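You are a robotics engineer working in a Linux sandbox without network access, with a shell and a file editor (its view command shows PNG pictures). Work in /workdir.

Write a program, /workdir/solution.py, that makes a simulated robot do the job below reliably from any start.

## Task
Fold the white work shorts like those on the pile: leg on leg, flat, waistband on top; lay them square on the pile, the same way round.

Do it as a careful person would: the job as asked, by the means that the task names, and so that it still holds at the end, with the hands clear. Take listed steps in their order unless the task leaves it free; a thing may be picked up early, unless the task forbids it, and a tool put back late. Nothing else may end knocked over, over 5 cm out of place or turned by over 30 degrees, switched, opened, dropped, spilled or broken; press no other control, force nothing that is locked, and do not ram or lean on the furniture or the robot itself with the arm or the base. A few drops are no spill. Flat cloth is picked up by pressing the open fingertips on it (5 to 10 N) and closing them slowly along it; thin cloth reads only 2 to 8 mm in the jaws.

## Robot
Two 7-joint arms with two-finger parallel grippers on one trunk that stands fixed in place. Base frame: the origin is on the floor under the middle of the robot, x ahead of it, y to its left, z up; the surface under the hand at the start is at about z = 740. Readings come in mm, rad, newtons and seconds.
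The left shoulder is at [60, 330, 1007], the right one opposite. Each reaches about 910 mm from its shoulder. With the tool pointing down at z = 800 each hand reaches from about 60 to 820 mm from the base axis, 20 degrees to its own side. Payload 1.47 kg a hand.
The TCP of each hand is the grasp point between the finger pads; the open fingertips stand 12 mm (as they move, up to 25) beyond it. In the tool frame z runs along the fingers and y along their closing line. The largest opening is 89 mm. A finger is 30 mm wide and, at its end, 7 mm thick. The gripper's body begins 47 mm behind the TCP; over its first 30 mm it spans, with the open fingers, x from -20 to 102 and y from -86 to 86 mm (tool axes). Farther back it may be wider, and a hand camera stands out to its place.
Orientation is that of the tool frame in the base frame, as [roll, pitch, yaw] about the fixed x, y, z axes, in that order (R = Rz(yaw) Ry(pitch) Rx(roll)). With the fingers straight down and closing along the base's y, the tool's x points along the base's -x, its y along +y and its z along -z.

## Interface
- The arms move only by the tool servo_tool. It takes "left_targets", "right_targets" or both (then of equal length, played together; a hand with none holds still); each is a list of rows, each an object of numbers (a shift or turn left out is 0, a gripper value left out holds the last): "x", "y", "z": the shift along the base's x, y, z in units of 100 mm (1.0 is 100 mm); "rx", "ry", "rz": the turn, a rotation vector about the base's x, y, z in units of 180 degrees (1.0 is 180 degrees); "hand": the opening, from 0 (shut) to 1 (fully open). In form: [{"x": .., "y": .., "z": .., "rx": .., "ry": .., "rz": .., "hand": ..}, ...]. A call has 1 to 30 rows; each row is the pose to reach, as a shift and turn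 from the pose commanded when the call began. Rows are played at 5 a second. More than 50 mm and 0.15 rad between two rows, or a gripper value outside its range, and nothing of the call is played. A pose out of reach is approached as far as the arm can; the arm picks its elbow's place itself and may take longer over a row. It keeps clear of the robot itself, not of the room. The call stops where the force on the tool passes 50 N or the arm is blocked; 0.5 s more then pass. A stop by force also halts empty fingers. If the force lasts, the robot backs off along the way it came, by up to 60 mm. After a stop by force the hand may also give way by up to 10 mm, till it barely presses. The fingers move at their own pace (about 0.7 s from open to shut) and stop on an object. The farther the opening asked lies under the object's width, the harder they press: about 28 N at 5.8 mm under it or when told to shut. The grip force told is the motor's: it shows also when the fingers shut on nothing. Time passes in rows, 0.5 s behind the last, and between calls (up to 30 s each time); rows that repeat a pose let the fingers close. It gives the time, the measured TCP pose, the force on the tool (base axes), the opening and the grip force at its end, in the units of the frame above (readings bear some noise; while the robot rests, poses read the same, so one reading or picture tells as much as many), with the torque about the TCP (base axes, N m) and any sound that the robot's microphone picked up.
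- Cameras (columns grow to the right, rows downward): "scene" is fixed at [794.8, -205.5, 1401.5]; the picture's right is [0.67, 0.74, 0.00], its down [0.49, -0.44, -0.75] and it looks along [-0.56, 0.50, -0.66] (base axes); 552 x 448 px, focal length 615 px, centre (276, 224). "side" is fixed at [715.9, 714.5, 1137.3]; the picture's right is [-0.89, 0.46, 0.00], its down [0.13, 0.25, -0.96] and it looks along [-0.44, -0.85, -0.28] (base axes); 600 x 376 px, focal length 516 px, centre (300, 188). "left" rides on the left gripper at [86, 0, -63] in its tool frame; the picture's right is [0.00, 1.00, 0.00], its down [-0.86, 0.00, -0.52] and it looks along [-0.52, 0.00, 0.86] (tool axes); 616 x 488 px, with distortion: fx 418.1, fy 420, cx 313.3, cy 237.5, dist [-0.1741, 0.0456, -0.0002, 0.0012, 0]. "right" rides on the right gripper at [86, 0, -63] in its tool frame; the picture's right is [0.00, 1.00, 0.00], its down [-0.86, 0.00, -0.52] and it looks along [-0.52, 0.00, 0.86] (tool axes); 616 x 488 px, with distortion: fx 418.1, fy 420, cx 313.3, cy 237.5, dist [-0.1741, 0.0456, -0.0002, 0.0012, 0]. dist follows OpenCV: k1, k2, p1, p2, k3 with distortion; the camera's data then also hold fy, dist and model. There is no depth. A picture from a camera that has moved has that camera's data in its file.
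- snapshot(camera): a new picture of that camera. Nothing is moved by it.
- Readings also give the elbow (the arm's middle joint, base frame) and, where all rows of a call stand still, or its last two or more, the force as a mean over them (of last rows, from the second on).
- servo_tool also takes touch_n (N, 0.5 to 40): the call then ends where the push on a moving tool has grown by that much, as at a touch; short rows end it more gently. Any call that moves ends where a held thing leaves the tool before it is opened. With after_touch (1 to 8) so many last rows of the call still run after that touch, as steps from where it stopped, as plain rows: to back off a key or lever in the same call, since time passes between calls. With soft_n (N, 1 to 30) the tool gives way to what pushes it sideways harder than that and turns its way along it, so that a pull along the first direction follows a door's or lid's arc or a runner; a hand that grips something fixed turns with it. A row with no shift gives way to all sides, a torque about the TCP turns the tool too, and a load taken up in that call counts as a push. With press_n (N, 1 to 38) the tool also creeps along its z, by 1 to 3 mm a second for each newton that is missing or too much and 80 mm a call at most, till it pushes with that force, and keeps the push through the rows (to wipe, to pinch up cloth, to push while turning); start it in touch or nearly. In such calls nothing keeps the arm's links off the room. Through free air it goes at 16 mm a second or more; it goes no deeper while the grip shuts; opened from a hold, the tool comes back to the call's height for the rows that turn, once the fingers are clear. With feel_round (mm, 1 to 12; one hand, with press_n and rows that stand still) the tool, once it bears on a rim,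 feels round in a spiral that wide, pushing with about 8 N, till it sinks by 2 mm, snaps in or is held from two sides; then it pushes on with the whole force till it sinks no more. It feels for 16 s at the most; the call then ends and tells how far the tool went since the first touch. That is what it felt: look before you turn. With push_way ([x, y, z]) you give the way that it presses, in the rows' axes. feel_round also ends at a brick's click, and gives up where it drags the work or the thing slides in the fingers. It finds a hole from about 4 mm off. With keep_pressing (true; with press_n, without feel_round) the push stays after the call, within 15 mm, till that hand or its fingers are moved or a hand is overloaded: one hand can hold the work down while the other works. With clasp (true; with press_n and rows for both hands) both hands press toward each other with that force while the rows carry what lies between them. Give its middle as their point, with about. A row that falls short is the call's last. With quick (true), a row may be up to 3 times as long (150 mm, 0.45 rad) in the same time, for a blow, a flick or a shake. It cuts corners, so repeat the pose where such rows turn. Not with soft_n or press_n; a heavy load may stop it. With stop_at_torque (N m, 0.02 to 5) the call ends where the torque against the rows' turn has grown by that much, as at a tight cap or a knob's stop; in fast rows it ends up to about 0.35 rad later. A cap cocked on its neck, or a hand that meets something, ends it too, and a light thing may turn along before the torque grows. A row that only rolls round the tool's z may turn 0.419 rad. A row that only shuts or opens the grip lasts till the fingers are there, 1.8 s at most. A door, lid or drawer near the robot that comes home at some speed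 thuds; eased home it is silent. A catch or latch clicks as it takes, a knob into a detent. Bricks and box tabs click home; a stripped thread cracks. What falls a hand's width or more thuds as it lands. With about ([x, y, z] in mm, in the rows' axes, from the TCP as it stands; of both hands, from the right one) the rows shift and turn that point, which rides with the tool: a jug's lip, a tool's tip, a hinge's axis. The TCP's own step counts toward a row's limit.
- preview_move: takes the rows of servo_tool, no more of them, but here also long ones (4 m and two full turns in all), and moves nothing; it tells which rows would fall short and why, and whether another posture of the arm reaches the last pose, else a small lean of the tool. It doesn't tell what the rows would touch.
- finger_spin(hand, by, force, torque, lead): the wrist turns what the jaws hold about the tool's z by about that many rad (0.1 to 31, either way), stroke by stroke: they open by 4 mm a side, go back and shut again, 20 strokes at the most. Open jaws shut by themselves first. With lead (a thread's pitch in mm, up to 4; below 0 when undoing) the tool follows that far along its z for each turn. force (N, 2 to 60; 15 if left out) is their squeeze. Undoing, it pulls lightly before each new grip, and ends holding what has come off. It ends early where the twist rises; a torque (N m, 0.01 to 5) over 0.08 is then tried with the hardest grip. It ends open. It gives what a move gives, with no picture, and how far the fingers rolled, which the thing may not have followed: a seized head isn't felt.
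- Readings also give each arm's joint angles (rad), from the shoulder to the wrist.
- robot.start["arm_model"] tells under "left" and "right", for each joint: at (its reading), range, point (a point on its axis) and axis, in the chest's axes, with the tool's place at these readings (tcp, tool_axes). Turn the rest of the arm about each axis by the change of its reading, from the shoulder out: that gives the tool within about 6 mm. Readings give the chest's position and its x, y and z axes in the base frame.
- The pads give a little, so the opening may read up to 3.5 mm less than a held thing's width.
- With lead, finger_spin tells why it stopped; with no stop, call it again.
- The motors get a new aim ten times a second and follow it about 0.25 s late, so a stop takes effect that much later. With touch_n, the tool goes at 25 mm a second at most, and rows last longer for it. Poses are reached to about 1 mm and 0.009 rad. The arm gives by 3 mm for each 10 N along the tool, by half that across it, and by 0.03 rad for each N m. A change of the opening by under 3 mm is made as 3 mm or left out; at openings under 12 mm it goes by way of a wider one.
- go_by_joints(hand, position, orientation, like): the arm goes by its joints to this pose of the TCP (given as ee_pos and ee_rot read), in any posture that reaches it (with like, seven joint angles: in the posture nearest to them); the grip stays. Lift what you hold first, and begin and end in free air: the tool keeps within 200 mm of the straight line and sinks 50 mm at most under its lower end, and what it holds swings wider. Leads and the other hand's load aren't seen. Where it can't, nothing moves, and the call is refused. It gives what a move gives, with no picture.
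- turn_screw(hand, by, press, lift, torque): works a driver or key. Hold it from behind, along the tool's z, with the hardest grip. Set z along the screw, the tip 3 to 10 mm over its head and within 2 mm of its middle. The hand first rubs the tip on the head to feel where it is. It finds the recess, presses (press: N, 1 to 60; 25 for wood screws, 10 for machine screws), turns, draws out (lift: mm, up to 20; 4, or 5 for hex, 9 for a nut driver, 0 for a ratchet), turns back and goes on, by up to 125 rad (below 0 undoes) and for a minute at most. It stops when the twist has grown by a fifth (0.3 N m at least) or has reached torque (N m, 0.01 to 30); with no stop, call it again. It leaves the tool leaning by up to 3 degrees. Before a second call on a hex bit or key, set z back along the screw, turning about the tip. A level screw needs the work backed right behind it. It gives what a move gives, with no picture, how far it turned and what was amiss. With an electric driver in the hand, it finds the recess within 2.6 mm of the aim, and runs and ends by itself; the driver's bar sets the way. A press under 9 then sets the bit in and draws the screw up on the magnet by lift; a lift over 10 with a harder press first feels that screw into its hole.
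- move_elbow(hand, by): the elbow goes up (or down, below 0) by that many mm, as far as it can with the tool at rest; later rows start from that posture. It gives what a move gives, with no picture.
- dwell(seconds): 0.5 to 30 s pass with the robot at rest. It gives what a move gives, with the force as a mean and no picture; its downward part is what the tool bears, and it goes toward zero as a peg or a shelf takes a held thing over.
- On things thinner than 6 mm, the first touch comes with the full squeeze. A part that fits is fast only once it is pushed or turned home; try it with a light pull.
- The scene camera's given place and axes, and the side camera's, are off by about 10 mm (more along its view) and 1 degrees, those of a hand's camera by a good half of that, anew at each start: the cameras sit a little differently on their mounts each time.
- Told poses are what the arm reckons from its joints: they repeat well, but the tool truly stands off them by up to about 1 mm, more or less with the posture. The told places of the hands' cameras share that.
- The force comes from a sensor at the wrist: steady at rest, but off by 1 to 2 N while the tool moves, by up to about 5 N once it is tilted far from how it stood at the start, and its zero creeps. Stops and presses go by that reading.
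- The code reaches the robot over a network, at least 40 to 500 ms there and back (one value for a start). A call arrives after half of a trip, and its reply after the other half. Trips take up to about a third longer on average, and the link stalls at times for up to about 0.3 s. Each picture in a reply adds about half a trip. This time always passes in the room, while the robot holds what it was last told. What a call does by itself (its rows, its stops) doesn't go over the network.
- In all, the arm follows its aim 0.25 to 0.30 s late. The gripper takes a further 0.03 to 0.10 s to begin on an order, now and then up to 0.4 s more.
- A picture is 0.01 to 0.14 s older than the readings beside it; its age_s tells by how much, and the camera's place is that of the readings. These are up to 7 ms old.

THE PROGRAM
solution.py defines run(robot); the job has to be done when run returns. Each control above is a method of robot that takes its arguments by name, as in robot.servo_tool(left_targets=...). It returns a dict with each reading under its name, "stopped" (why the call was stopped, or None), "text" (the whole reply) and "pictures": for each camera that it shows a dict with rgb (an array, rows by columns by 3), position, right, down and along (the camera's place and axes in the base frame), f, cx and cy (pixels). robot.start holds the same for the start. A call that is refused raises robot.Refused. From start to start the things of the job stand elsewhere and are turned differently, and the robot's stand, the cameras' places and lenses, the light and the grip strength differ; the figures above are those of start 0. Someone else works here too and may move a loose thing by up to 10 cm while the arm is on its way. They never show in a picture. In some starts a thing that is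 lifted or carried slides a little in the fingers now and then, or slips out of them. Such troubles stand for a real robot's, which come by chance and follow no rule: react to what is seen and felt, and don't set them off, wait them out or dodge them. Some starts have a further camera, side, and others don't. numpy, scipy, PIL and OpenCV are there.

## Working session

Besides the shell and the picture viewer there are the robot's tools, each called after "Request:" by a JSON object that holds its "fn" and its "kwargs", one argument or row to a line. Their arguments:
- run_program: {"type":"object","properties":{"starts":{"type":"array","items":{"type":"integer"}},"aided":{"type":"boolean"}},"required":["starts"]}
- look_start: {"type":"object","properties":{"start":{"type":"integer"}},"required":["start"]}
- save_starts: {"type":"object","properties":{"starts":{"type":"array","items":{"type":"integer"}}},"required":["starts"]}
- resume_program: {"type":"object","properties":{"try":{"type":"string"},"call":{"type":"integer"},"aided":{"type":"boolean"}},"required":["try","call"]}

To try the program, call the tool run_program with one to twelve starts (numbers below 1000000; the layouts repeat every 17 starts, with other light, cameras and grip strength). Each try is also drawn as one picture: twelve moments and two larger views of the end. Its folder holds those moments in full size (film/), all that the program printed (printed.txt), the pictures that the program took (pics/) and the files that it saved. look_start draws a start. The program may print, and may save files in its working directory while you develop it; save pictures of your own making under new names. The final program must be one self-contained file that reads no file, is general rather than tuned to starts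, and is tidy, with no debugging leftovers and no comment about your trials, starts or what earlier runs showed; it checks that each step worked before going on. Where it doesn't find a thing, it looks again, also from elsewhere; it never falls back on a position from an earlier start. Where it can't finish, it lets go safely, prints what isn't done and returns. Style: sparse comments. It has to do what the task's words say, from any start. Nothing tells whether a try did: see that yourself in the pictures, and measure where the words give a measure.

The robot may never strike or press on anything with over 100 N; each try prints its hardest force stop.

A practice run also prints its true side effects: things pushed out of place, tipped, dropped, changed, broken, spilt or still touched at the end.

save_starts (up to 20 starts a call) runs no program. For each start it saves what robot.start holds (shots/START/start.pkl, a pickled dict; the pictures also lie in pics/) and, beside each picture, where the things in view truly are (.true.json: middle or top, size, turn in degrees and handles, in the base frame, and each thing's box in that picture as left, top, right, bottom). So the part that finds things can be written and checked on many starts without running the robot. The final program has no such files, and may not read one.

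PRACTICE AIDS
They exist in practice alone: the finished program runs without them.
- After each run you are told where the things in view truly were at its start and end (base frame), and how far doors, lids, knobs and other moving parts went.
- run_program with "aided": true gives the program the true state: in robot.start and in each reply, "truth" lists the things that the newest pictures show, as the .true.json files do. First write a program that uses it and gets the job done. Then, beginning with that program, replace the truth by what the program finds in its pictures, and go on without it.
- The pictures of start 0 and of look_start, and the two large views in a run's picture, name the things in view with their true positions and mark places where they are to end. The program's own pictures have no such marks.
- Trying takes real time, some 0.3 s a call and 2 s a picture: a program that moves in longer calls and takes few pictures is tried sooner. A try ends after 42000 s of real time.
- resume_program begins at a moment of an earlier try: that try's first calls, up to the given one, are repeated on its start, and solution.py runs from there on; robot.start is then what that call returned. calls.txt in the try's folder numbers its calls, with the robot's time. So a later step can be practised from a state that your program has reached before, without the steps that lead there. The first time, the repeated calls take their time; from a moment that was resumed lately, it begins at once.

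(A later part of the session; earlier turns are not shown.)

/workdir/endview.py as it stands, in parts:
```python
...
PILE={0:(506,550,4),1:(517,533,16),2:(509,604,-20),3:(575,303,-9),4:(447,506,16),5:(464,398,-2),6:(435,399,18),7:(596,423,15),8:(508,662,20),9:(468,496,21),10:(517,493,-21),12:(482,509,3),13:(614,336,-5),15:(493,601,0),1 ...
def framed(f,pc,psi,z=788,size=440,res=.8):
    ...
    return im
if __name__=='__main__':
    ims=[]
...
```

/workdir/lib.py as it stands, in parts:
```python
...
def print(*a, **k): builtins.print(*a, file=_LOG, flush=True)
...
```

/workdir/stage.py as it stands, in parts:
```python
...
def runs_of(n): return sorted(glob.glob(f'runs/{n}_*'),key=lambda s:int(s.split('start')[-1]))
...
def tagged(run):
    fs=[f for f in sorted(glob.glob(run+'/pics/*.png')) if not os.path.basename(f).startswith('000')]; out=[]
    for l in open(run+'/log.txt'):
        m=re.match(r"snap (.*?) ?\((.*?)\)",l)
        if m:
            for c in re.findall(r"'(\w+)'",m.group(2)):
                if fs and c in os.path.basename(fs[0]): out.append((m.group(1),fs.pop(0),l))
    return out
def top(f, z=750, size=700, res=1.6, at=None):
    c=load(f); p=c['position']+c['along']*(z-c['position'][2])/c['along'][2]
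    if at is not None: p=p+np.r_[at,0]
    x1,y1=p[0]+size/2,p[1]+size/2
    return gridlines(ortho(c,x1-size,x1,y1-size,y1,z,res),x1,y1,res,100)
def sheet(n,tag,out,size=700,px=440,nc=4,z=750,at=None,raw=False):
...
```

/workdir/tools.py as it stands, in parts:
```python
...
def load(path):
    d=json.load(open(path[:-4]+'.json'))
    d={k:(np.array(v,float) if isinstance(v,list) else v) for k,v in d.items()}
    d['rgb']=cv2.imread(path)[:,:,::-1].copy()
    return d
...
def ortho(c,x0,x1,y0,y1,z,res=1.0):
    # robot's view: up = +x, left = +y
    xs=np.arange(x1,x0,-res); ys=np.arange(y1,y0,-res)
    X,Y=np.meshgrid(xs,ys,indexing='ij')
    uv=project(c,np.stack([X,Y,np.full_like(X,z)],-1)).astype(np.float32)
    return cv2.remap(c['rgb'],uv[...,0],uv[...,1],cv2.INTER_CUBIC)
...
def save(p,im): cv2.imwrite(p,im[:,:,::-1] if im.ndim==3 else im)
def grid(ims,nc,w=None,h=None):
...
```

View /workdir/pics/s1.png

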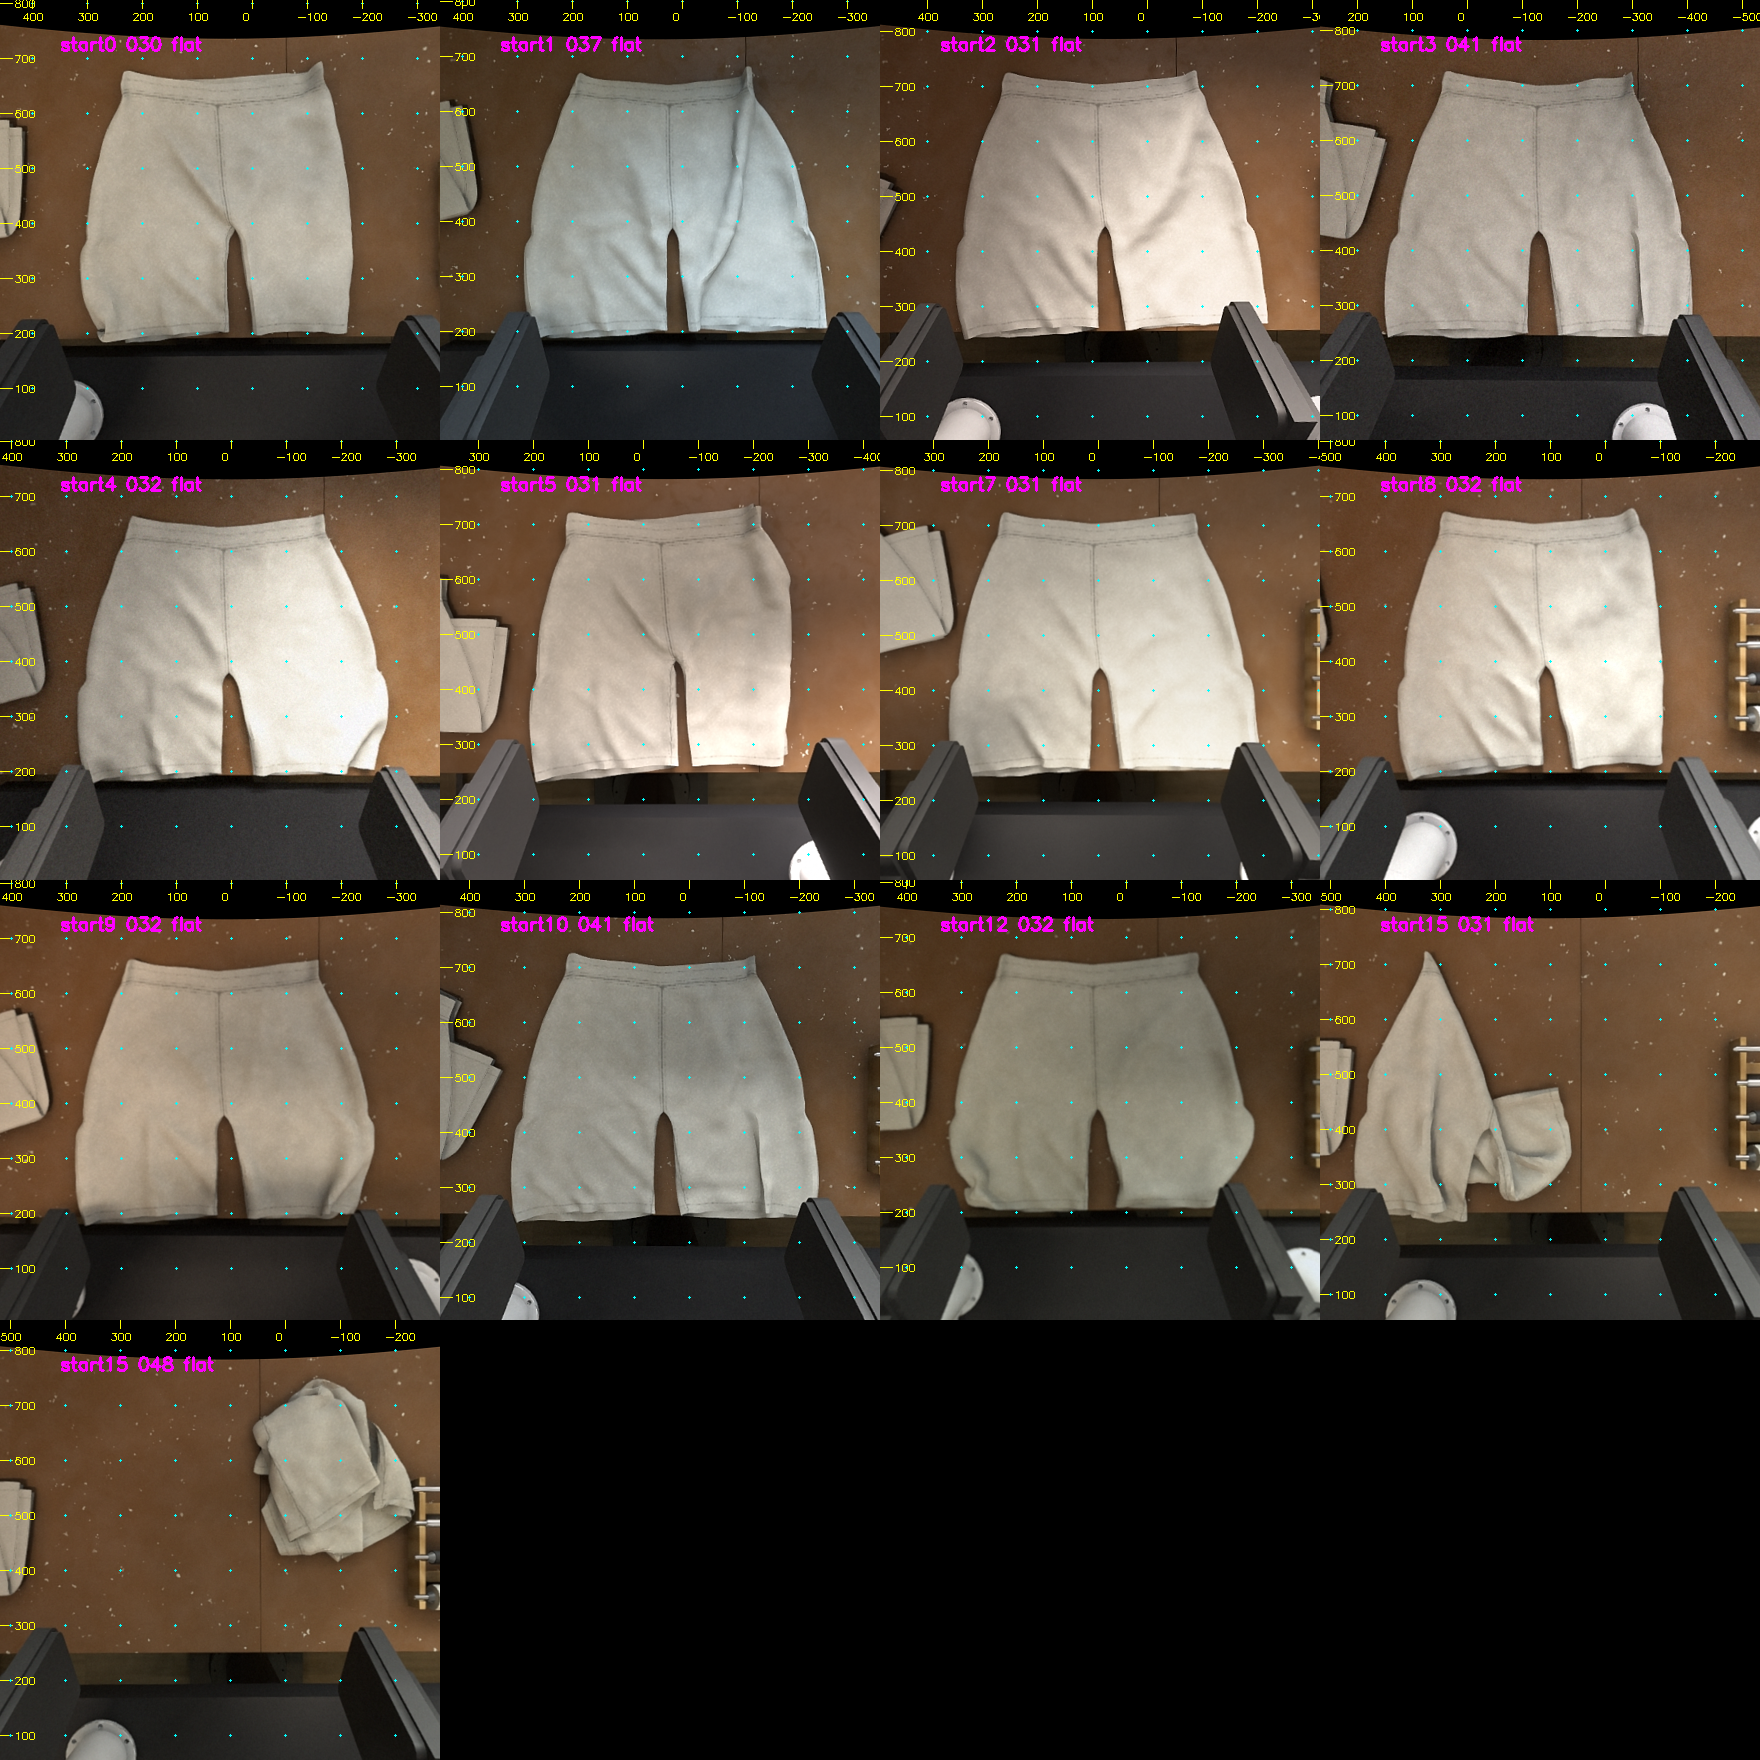

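```bash
cd /workdir && python - <<'E'
from endview import *
ims=[]
for r in runs_of('007')[:6]:
    k=int(r.split('start')[-1]); f=[f for t,f,l in tagged(r) if t=='' and 'left' in f][0]
    x,y,a=PILE[k]; c=load(f); print(k,c['position'].round(),c['along'].round(2))
    im=framed(f,(x,y),np.radians(a),z=772,size=400,res=.7); ims.append(im)
save('pics/s1.png',grid(ims,3))
import json
for k in range(17):
    for cam in ('left','right','scene','side'):
        try: T=json.load(open(f'shots/{k}/pics/000_{cam}.true.json'))['things']
        except Exception as e: continue
        s=[t for t in T if t['name']=='white work shorts']
        if s: print(k,s[0]['centre'],s[0]['own_corners'][3],[(t['centre'],t['yaw']) for t in T if t['name'].startswith('folded')]); break
E
```

```text
0 [ 506.  548. 1191.] [ 0. -0. -1.]
1 [ 517.  531. 1192.] [-0. -0. -1.]
2 [ 510.  602. 1191.] [-0.  0. -1.]
3 [ 575.  304. 1192.] [ 0. -0. -1.]
4 [ 447.  506. 1190.] [-0.01  0.   -1.  ]
5 [ 464.  399. 1190.] [-0.   -0.01 -1.  ]
0 [481.0, 145.0, 773.0] [578.0, 145.0, 743.0] [([506.0, 550.0, 764.0], -86.0), ([499.0, 550.0, 748.0], -88.0)]
1 [505.0, 107.0, 773.0] [593.0, 146.0, 743.0] [([517.0, 533.0, 764.0], -74.0)]
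2 [531.0, 196.0, 773.0] [618.0, 238.0, 743.0] [([509.0, 604.0, 764.0], -110.0), ([514.0, 618.0, 748.0], -113.0)]
3 [542.0, -174.0, 773.0] [639.0, -165.0, 743.0] [([575.0, 303.0, 764.0], -99.0)]
4 [495.0, 57.0, 773.0] [587.0, 88.0, 743.0] [([447.0, 506.0, 764.0], -74.0), ([438.0, 514.0, 748.0], -76.0)]
5 [510.0, 4.0, 773.0] [606.0, 17.0, 743.0] [([464.0, 398.0, 764.0], -92.0), ([456.0, 399.0, 748.0], -94.0)]
6 [424.0, 67.0, 773.0] [518.0, 91.0, 743.0] [([435.0, 399.0, 764.0], -72.0), ([424.0, 408.0, 748.0], -74.0)]
7 [511.0, 100.0, 773.0] [607.0, 91.0, 743.0] [([596.0, 423.0, 764.0], -75.0), ([588.0, 430.0, 748.0], -77.0)]
8 [477.0, 183.0, 773.0] [573.0, 171.0, 743.0] [([508.0, 662.0, 764.0], -70.0), ([496.0, 672.0, 748.0], -73.0)]
9 [404.0, 52.0, 773.0] [500.0, 39.0, 743.0] [([468.0, 496.0, 764.0], -69.0)]
10 [539.0, 162.0, 773.0] [612.0, 225.0, 743.0] [([517.0, 493.0, 764.0], -111.0), ([523.0, 508.0, 748.0], -114.0)]
11 [568.0, -193.0, 773.0] [660.0, -163.0, 743.0] []
12 [488.0, 178.0, 773.0] [585.0, 188.0, 743.0] [([482.0, 509.0, 764.0], -87.0), ([474.0, 508.0, 748.0], -90.0)]
13 [589.0, -6.0, 773.0] [677.0, 34.0, 743.0] [([614.0, 336.0, 764.0], -95.0), ([606.0, 342.0, 748.0], -98.0)]
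14 [505.0, -5.0, 773.0] [601.0, -19.0, 743.0] []
15 [540.0, 254.0, 773.0] [616.0, 314.0, 743.0] [([493.0, 601.0, 764.0], -90.0), ([484.0, 600.0, 748.0], -93.0)]
16 [616.0, 178.0, 773.0] [712.0, 182.0, 743.0] [([535.0, 704.0, 764.0], -73.0), ([525.0, 712.0, 748.0], -75.0)]
```

View /workdir/pics/s1.png

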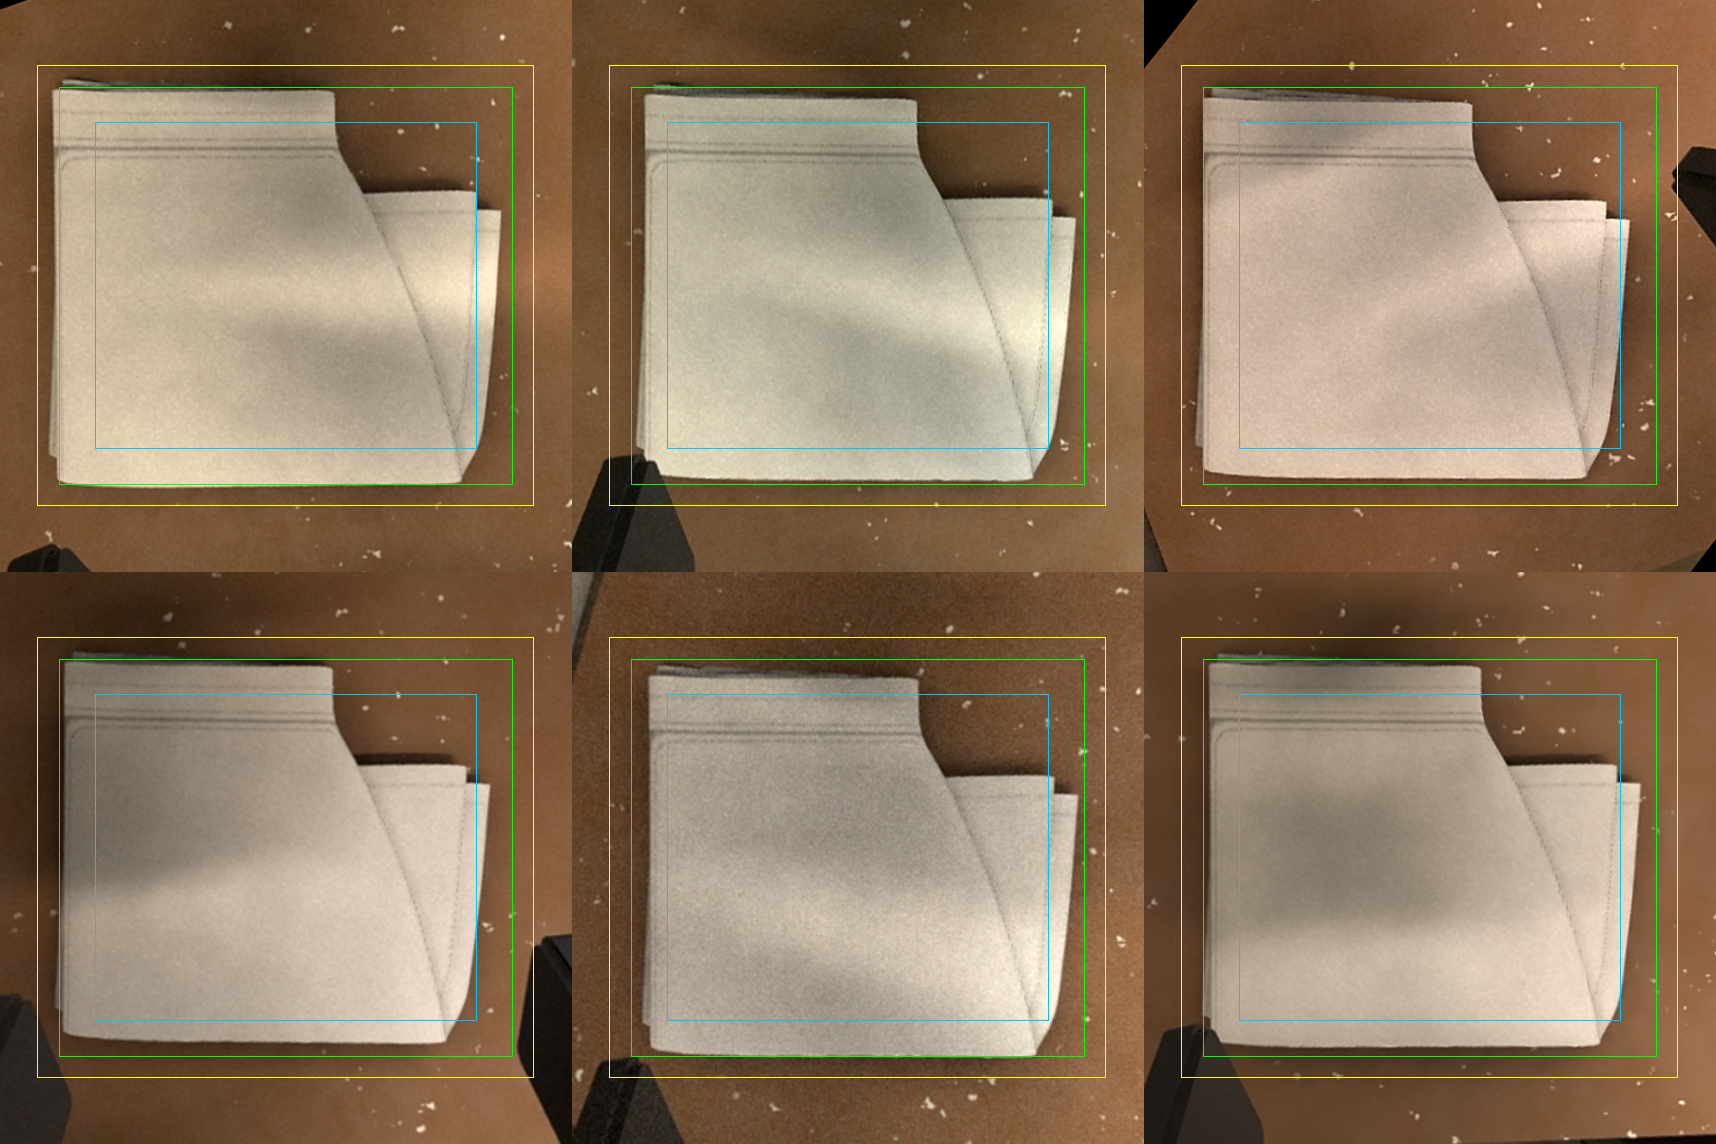

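```bash
cd /workdir && python - <<'E'
import json,pickle
for k in range(17):
    out=None
    for cam in ('left','right','scene','side'):
        try: T=json.load(open(f'shots/{k}/pics/000_{cam}.true.json'))['things']
        except Exception as e: continue
        s=[(t['size'],t['foot_top_z']) for t in T if t['name'].startswith('folded')]
        if s: out=s
    c=json.load(open(f'shots/{k}/pics/000_left.json'))
    print(k,out,c['f'],c['fy'],c['cx'],c['cy'],c['dist'])
E
cat runs/007_start1/pics/005_left.json 2>/dev/null || ls runs/007_start1/pics | head -20
```

```text
0 [([317.0, 278.0, 16.0], [756.0, 772.0]), ([317.0, 278.0, 16.0], [737.0, 758.0])] 418.1 420.0 313.3 237.5 [-0.1741, 0.0456, -0.0002, 0.0012, 0]
1 [([317.0, 278.0, 16.0], [756.0, 772.0])] 418.1 420.0 313.3 237.5 [-0.1741, 0.0456, -0.0002, 0.0012, 0]
2 [([317.0, 278.0, 16.0], [756.0, 772.0]), ([317.0, 278.0, 16.0], [737.0, 758.0])] 418.1 420.0 313.3 237.5 [-0.1741, 0.0456, -0.0002, 0.0012, 0]
3 [([317.0, 278.0, 16.0], [756.0, 772.0])] 418.1 420.0 313.3 237.5 [-0.1741, 0.0456, -0.0002, 0.0012, 0]
4 [([317.0, 278.0, 16.0], [756.0, 772.0]), ([317.0, 278.0, 16.0], [737.0, 758.0])] 418.1 420.0 313.3 237.5 [-0.1741, 0.0456, -0.0002, 0.0012, 0]
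5 [([317.0, 278.0, 16.0], [756.0, 772.0]), ([317.0, 278.0, 16.0], [737.0, 758.0])] 418.1 420.0 313.3 237.5 [-0.1741, 0.0456, -0.0002, 0.0012, 0]
6 [([317.0, 278.0, 16.0], [756.0, 772.0]), ([317.0, 278.0, 16.0], [737.0, 758.0])] 418.1 420.0 313.3 237.5 [-0.1741, 0.0456, -0.0002, 0.0012, 0]
7 [([317.0, 278.0, 16.0], [756.0, 772.0]), ([317.0, 278.0, 16.0], [737.0, 758.0])] 418.1 420.0 313.3 237.5 [-0.1741, 0.0456, -0.0002, 0.0012, 0]
8 [([317.0, 278.0, 16.0], [756.0, 772.0]), ([317.0, 278.0, 16.0], [737.0, 758.0])] 418.1 420.0 313.3 237.5 [-0.1741, 0.0456, -0.0002, 0.0012, 0]
9 [([317.0, 278.0, 16.0], [756.0, 772.0])] 418.1 420.0 313.3 237.5 [-0.1741, 0.0456, -0.0002, 0.0012, 0]
10 [([317.0, 278.0, 16.0], [756.0, 772.0]), ([317.0, 278.0, 16.0], [737.0, 758.0])] 418.1 420.0 313.3 237.5 [-0.1741, 0.0456, -0.0002, 0.0012, 0]
11 None 418.1 420.0 313.3 237.5 [-0.1741, 0.0456, -0.0002, 0.0012, 0]
12 [([317.0, 278.0, 16.0], [756.0, 772.0]), ([317.0, 278.0, 16.0], [737.0, 758.0])] 418.1 420.0 313.3 237.5 [-0.1741, 0.0456, -0.0002, 0.0012, 0]
13 [([317.0, 278.0, 16.0], [756.0, 772.0]), ([317.0, 278.0, 16.0], [737.0, 758.0])] 418.1 420.0 313.3 237.5 [-0.1741, 0.0456, -0.0002, 0.0012, 0]
14 None 418.1 420.0 313.3 237.5 [-0.1741, 0.0456, -0.0002, 0.0012, 0]
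15 [([317.0, 278.0, 16.0], [756.0, 772.0]), ([317.0, 278.0, 16.0], [737.0, 758.0])] 418.1 420.0 313.3 237.5 [-0.1741, 0.0456, -0.0002, 0.0012, 0]
16 [([317.0, 278.0, 16.0], [756.0, 772.0]), ([317.0, 278.0, 16.0], [737.0, 758.0])] 418.1 420.0 313.3 237.5 [-0.1741, 0.0456, -0.0002, 0.0012, 0]
{"position": [516.8, 530.6, 1191.5], "right": [0.4002, -0.9165, 0.0002], "down": [-0.9165, -0.4002, 0.0004], "along": [-0.0002, -0.0003, -1.0], "f": 418.1, "cx": 313.3, "cy": 237.5, "fy": 420.0, "dist": [-0.1741, 0.0456, -0.0002, 0.0012, 0], "model": "radial", "age_s": 0.094}
```

```bash
cd /workdir && cat > cal.py <<'E'
from endview import *
from scipy.spatial.transform import Rotation as Rot
from scipy.optimize import least_squares
import vis
TABLE=740.
def ground(c, uv, z):
    K = np.array([[c['f'], 0, c['cx']], [0, c['fy'], c['cy']], [0, 0, 1]])
    n = cv2.undistortPoints(np.asarray(uv, float).reshape(-1, 1, 2), K, np.array(c['dist']))[:, 0]
    d = c['along'] + n[:, :1] * c['right'] + n[:, 1:] * c['down']
    return (c['position'] + d * (z - c['position'][2]) / np.minimum(d[:, 2:], -.05))[:, :2]
def remount(c,e):
    R=np.c_[c['right'],c['down'],c['along']]; Q=R@Rot.from_rotvec(np.array(e[3:6])/500).as_matrix()
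    k=1+(e[6]/500 if len(e)>6 else 0)
    return {**c,'position':c['position']+R@e[:3],'right':Q[:,0],'down':Q[:,1],'along':Q[:,2],'f':c['f']*k,'fy':c['fy']*k}
def specks(c,x0):
    L=np.log(c['rgb'].astype(np.float32)+4); b=L[...,2]+L[...,1]
    tint=cv2.medianBlur(np.clip((L[...,0]-L[...,2])*200,0,255).astype(np.uint8),15)/200
    wood=cv2.erode((tint>.42).astype(np.uint8),np.ones((9,9)))
    d=cv2.GaussianBlur(b,(0,0),1.2)-cv2.GaussianBlur(b,(0,0),4)
    v,u=np.nonzero((d==cv2.dilate(d,np.ones((7,7))))&(d>.2)&(wood>0))
    k=(u>4)&(v>4)&(u<611)&(v<483); u,v=u[k],v[k]
    sub=lambda a,m,z:(a-z)/(2*(a-2*m+z))
    uv=np.c_[u+sub(d[v,u-1],d[v,u],d[v,u+1]),v+sub(d[v-1,u],d[v,u],d[v+1,u])]
    return uv[ground(c,uv,TABLE)[:,0]>x0+10]
from scipy.spatial import cKDTree
def calibrate(cs,x0,n=6):
    S=[specks(c,x0) for c in cs]; e=np.zeros(n)
    for rad in (30,10,4):
        G=[ground(remount(c,e),s,TABLE) for c,s in zip(cs,S)]; pairs=[]
        for i in range(len(cs)):
            for j in range(i):
                D=G[i][:,None]-G[j]; a,b=np.nonzero(np.linalg.norm(D,axis=2)<rad)
                if len(a)<6: continue
                if rad>5:
                    X=np.c_[D[a,b],G[i][a]*.03]
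                    votes=(np.linalg.norm(X[:,None]-X,axis=2)<3.5).sum(1)
                    k=votes>=max(4,.6*votes.max()); a,b=a[k],b[k]
                if len(a): pairs.append((i,j,a,b))
        def res(e):
            G=[ground(remount(c,e),s,TABLE) for c,s in zip(cs,S)]
            return np.concatenate([(G[i][a]-G[j][b]).ravel() for i,j,a,b in pairs]+[e*.1])
        r=least_squares(res,e,loss='cauchy',f_scale=rad/5); e=r.x
    return e,sum(len(p[2]) for p in pairs),np.median(np.abs(r.fun)),[len(s) for s in S]
X0={0:190,1:190,2:240,3:240,4:190,5:240,6:190,7:240,8:190,9:190,10:240,11:290,12:190,13:340,14:240,15:240,16:290}
if __name__=='__main__':
    ims=[]
    for r in runs_of('007'):
        k=int(r.split('start')[-1]); fs=[f for t,f,l in tagged(r) if 'left' in f]
        cs=[load(f) for f in fs]; cs=[c for c in cs if c['along'][2]<-.9]
        for n in (6,7):
            e,m,s,N=calibrate(cs,X0[k],n); print(k,len(cs),e.round(1),m,round(s,2),N)
E
time python cal.py
```

```text
Traceback (most recent call last):
  File "/workdir/cal.py", line 4, in <module>
    import vis
  File "/workdir/vis.py", line 1, in <module>
    FINGERS = [np.array([[0, 300], [150, 300], [200, 345], [200, 488], [0, 488]]), np.array([[616, 300], [470, 300], [420, 345], [420, 488], [616, 488]])]
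               ^^
NameError: name 'np' is not defined

real	0m0.812s
user	0m0.566s
sys	0m0.136s
```

```bash
cd /workdir && sed -i '/^import vis/d' cal.py && time python cal.py
```

```text
0 3 [68.8 46.7 14.8  3.2  6.  40. ] 138 0.37 [169, 113, 134]
0 3 [66.1 55.8  4.9  4.6  3.1 39.9 13.6] 142 0.38 [169, 113, 134]
1 5 [-4.7 -2.2 -0.8  1.5  2.4 -2. ] 372 0.21 [132, 81, 95, 78, 112]
1 5 [-4.8 -3.2  1.5  1.2  2.7 -2.1 -2.3] 372 0.2 [132, 81, 95, 78, 112]
2 4 [ 0.1 -0.3 -4.7 -3.   1.3 -0.2] 279 0.23 [171, 127, 152, 160]
2 4 [ 0.7 -0.6 -1.2 -3.4  1.6  0.2 -3.2] 277 0.18 [171, 127, 152, 160]
3 2 [ 1.5  0.8 -1.8  3.8 -1.4  7.4] 103 0.12 [148, 146]
3 2 [ 0.3  0.7  1.5  2.  -2.3  7.6 -4.9] 103 0.11 [148, 146]
4 5 [-3.   7.3  2.7  1.  -3.1  0.1] 514 0.37 [189, 100, 104, 129, 190]
4 5 [-2.1 10.6 -5.5  1.9 -4.5  0.1  8.3] 514 0.38 [189, 100, 104, 129, 190]
5 5 [-22.1  -2.8  -0.9   1.1   3.7  -2.5] 501 0.45 [141, 105, 123, 130, 128]
5 5 [-21.   -4.2   1.7   0.9   3.9  -2.4  -2.5] 501 0.44 [141, 105, 123, 130, 128]
7 5 [ 0.2 -0.3 -6.9 -1.8  0.6 -2.8] 504 0.35 [129, 114, 135, 163, 157]
7 5 [ 0.2 -1.8 -5.4 -2.   0.8 -2.8 -1.5] 503 0.36 [129, 114, 135, 163, 157]
8 6 [-2.6  1.2  1.2 -1.8  2.9 -1.8] 626 0.23 [220, 126, 144, 154, 151, 157]
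8 6 [-2.8  2.3 -1.9 -1.4  2.6 -1.9  3. ] 627 0.2 [220, 126, 144, 154, 151, 157]
9 6 [ 5.8 10.7 -1.3  2.1 -0.7  1.6] 739 0.78 [174, 107, 107, 130, 172, 166]
9 6 [ 6.2 11.4 -3.   2.2 -1.   1.7  1.7] 742 0.79 [174, 107, 107, 130, 172, 166]
10 5 [-13.5  -6.2   2.   -3.3   4.7 -10.4] 469 0.48 [119, 107, 125, 147, 129]
10 5 [-14.2 -10.2   9.   -4.1   5.8 -10.6  -7.3] 467 0.38 [119, 107, 125, 147, 129]
12 3 [-0.5 -1.1 -8.6 -3.5 -1.4 -1.2] 126 0.18 [129, 101, 126]
12 3 [-1.  -0.6 -9.3 -3.5 -1.6 -1.4  0.9] 126 0.18 [129, 101, 126]
15 3 [149.4  81.2  -0.6  -1.2   2.9  95.5] 179 0.51 [112, 161, 206]
15 3 [146.9  82.7  -0.9  -1.    2.6  94.6   1.8] 179 0.5 [112, 161, 206]
real	0m5.698s
user	0m5.450s
sys	0m0.215s
```

```bash
cd /workdir && python - <<'E'
from stage import *
import ast
ims=[]
for r in runs_of('007'):
    T=tagged(r); t,f,l=[x for x in T if x[0]=='' and 'right' in x[1]][0]
    im=top(f,745,420,420/440); im=np.clip(im*(230/np.percentile(im,99)),0,255).astype(np.uint8)
    cv2.putText(im,r.split('_')[-1],(60,50),0,.6,(255,0,255),2); ims.append(im)
save('pics/s1.png',grid(ims[:8],4))
sheet('007','laid','pics/s2.png',size=700,px=440,at=(0,30))
E
```

```text
(no output)
```

View /workdir/pics/s1.png

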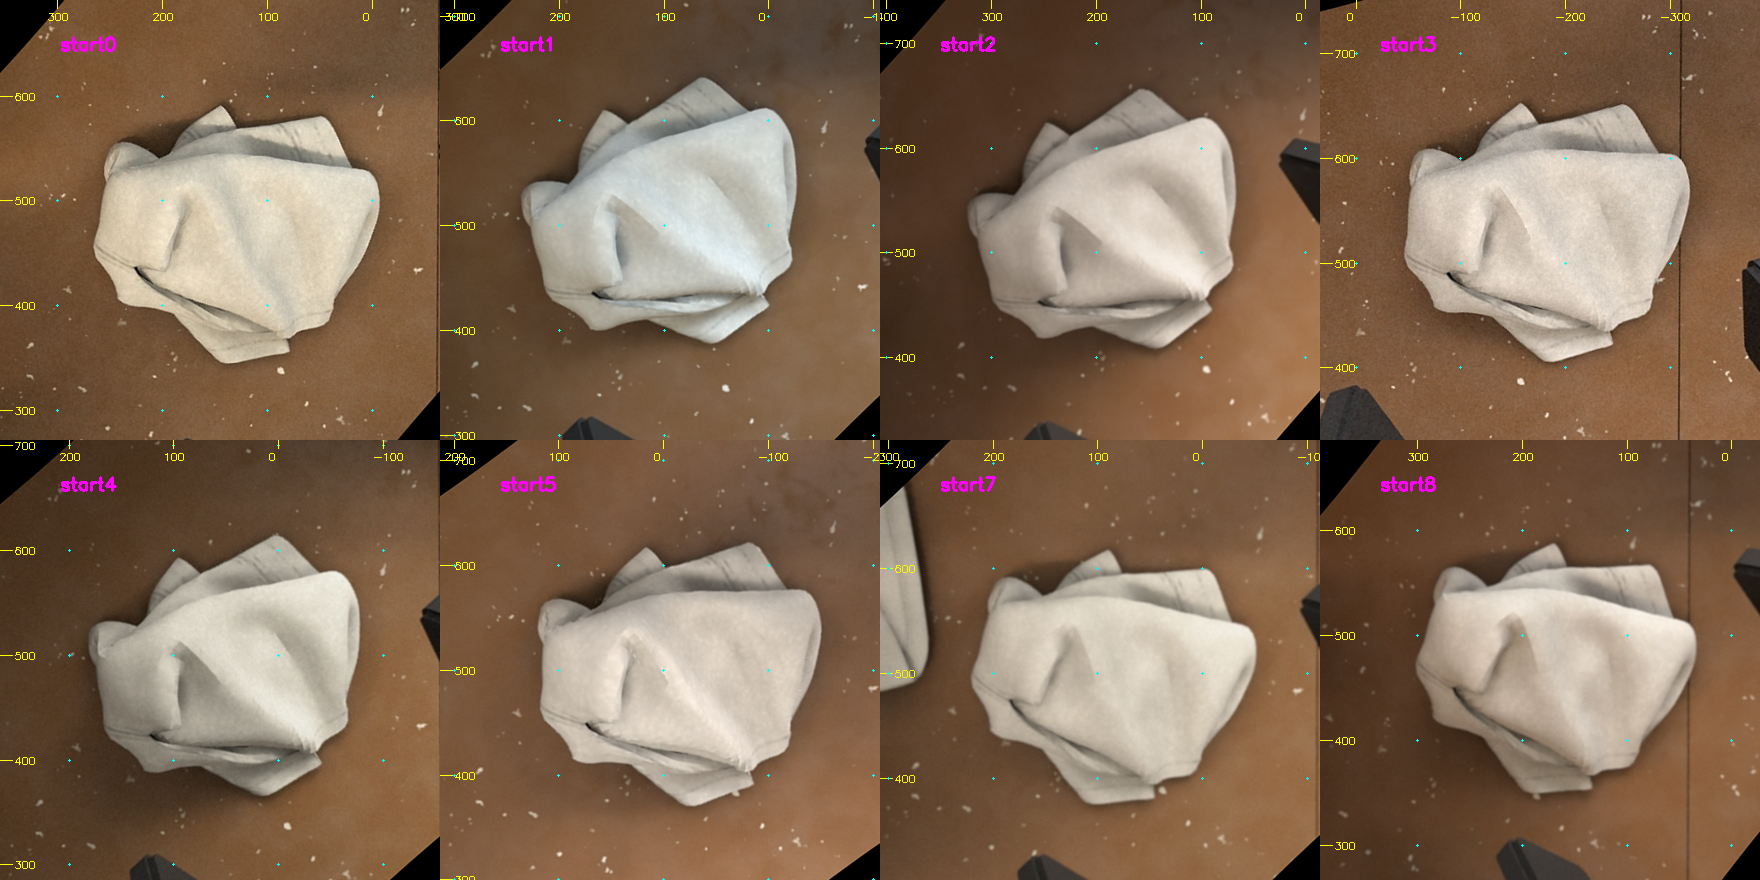

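View /workdir/pics/s2.png

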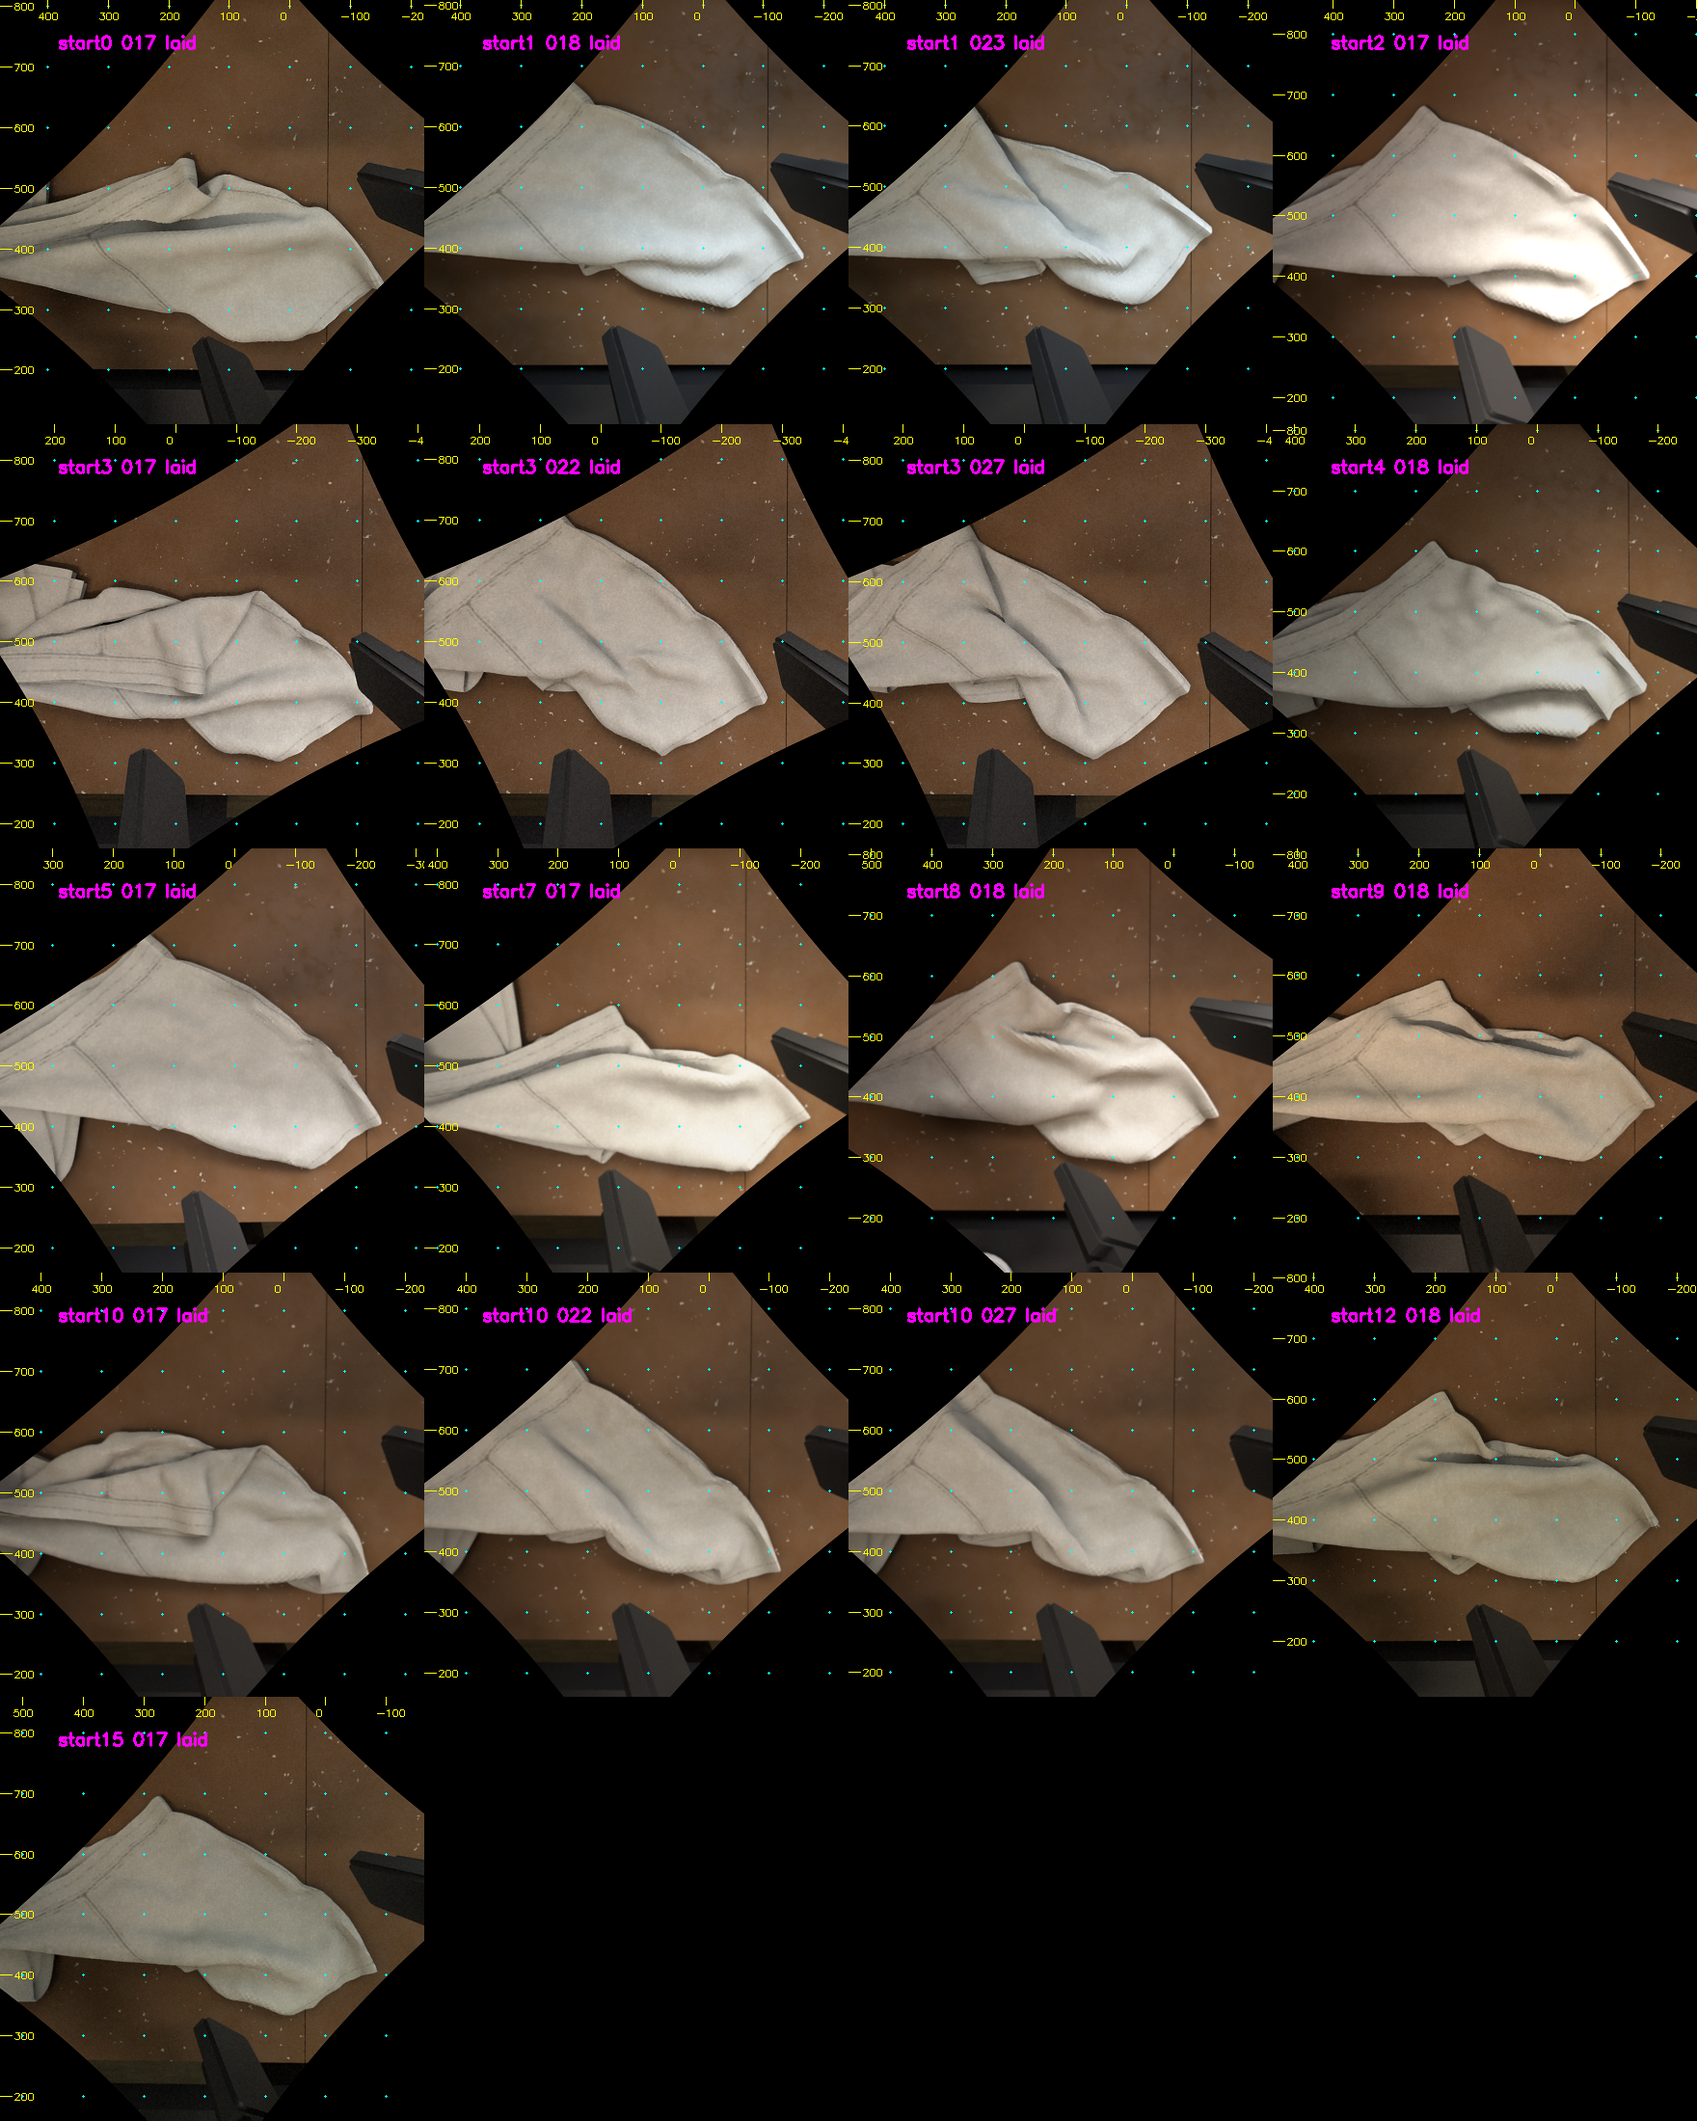

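```bash
cd /workdir && python - <<'E'
from stage import *
import ast
ims=[]
for r in runs_of('007'):
    T=tagged(r); t,f,l=[x for x in T if x[0]=='' and 'right' in x[1]][0]
    C=np.array(ast.literal_eval(l[l.index('{'):])['own_corners']); p=C[3]
    im=ortho(load(f),p[0]-80,p[0]+60,p[1]-150,p[1]+70,745,.4); im=np.clip(im*(240/np.percentile(im,99)),0,255).astype(np.uint8)
    cv2.circle(im,(175,150),3,(255,0,0),-1)
    cv2.putText(im,r.split('_')[-1],(10,20),0,.6,(255,0,255),2); ims.append(im)
save('pics/s1.png',grid(ims[:9],3))
E
```

```text
(no output)
```

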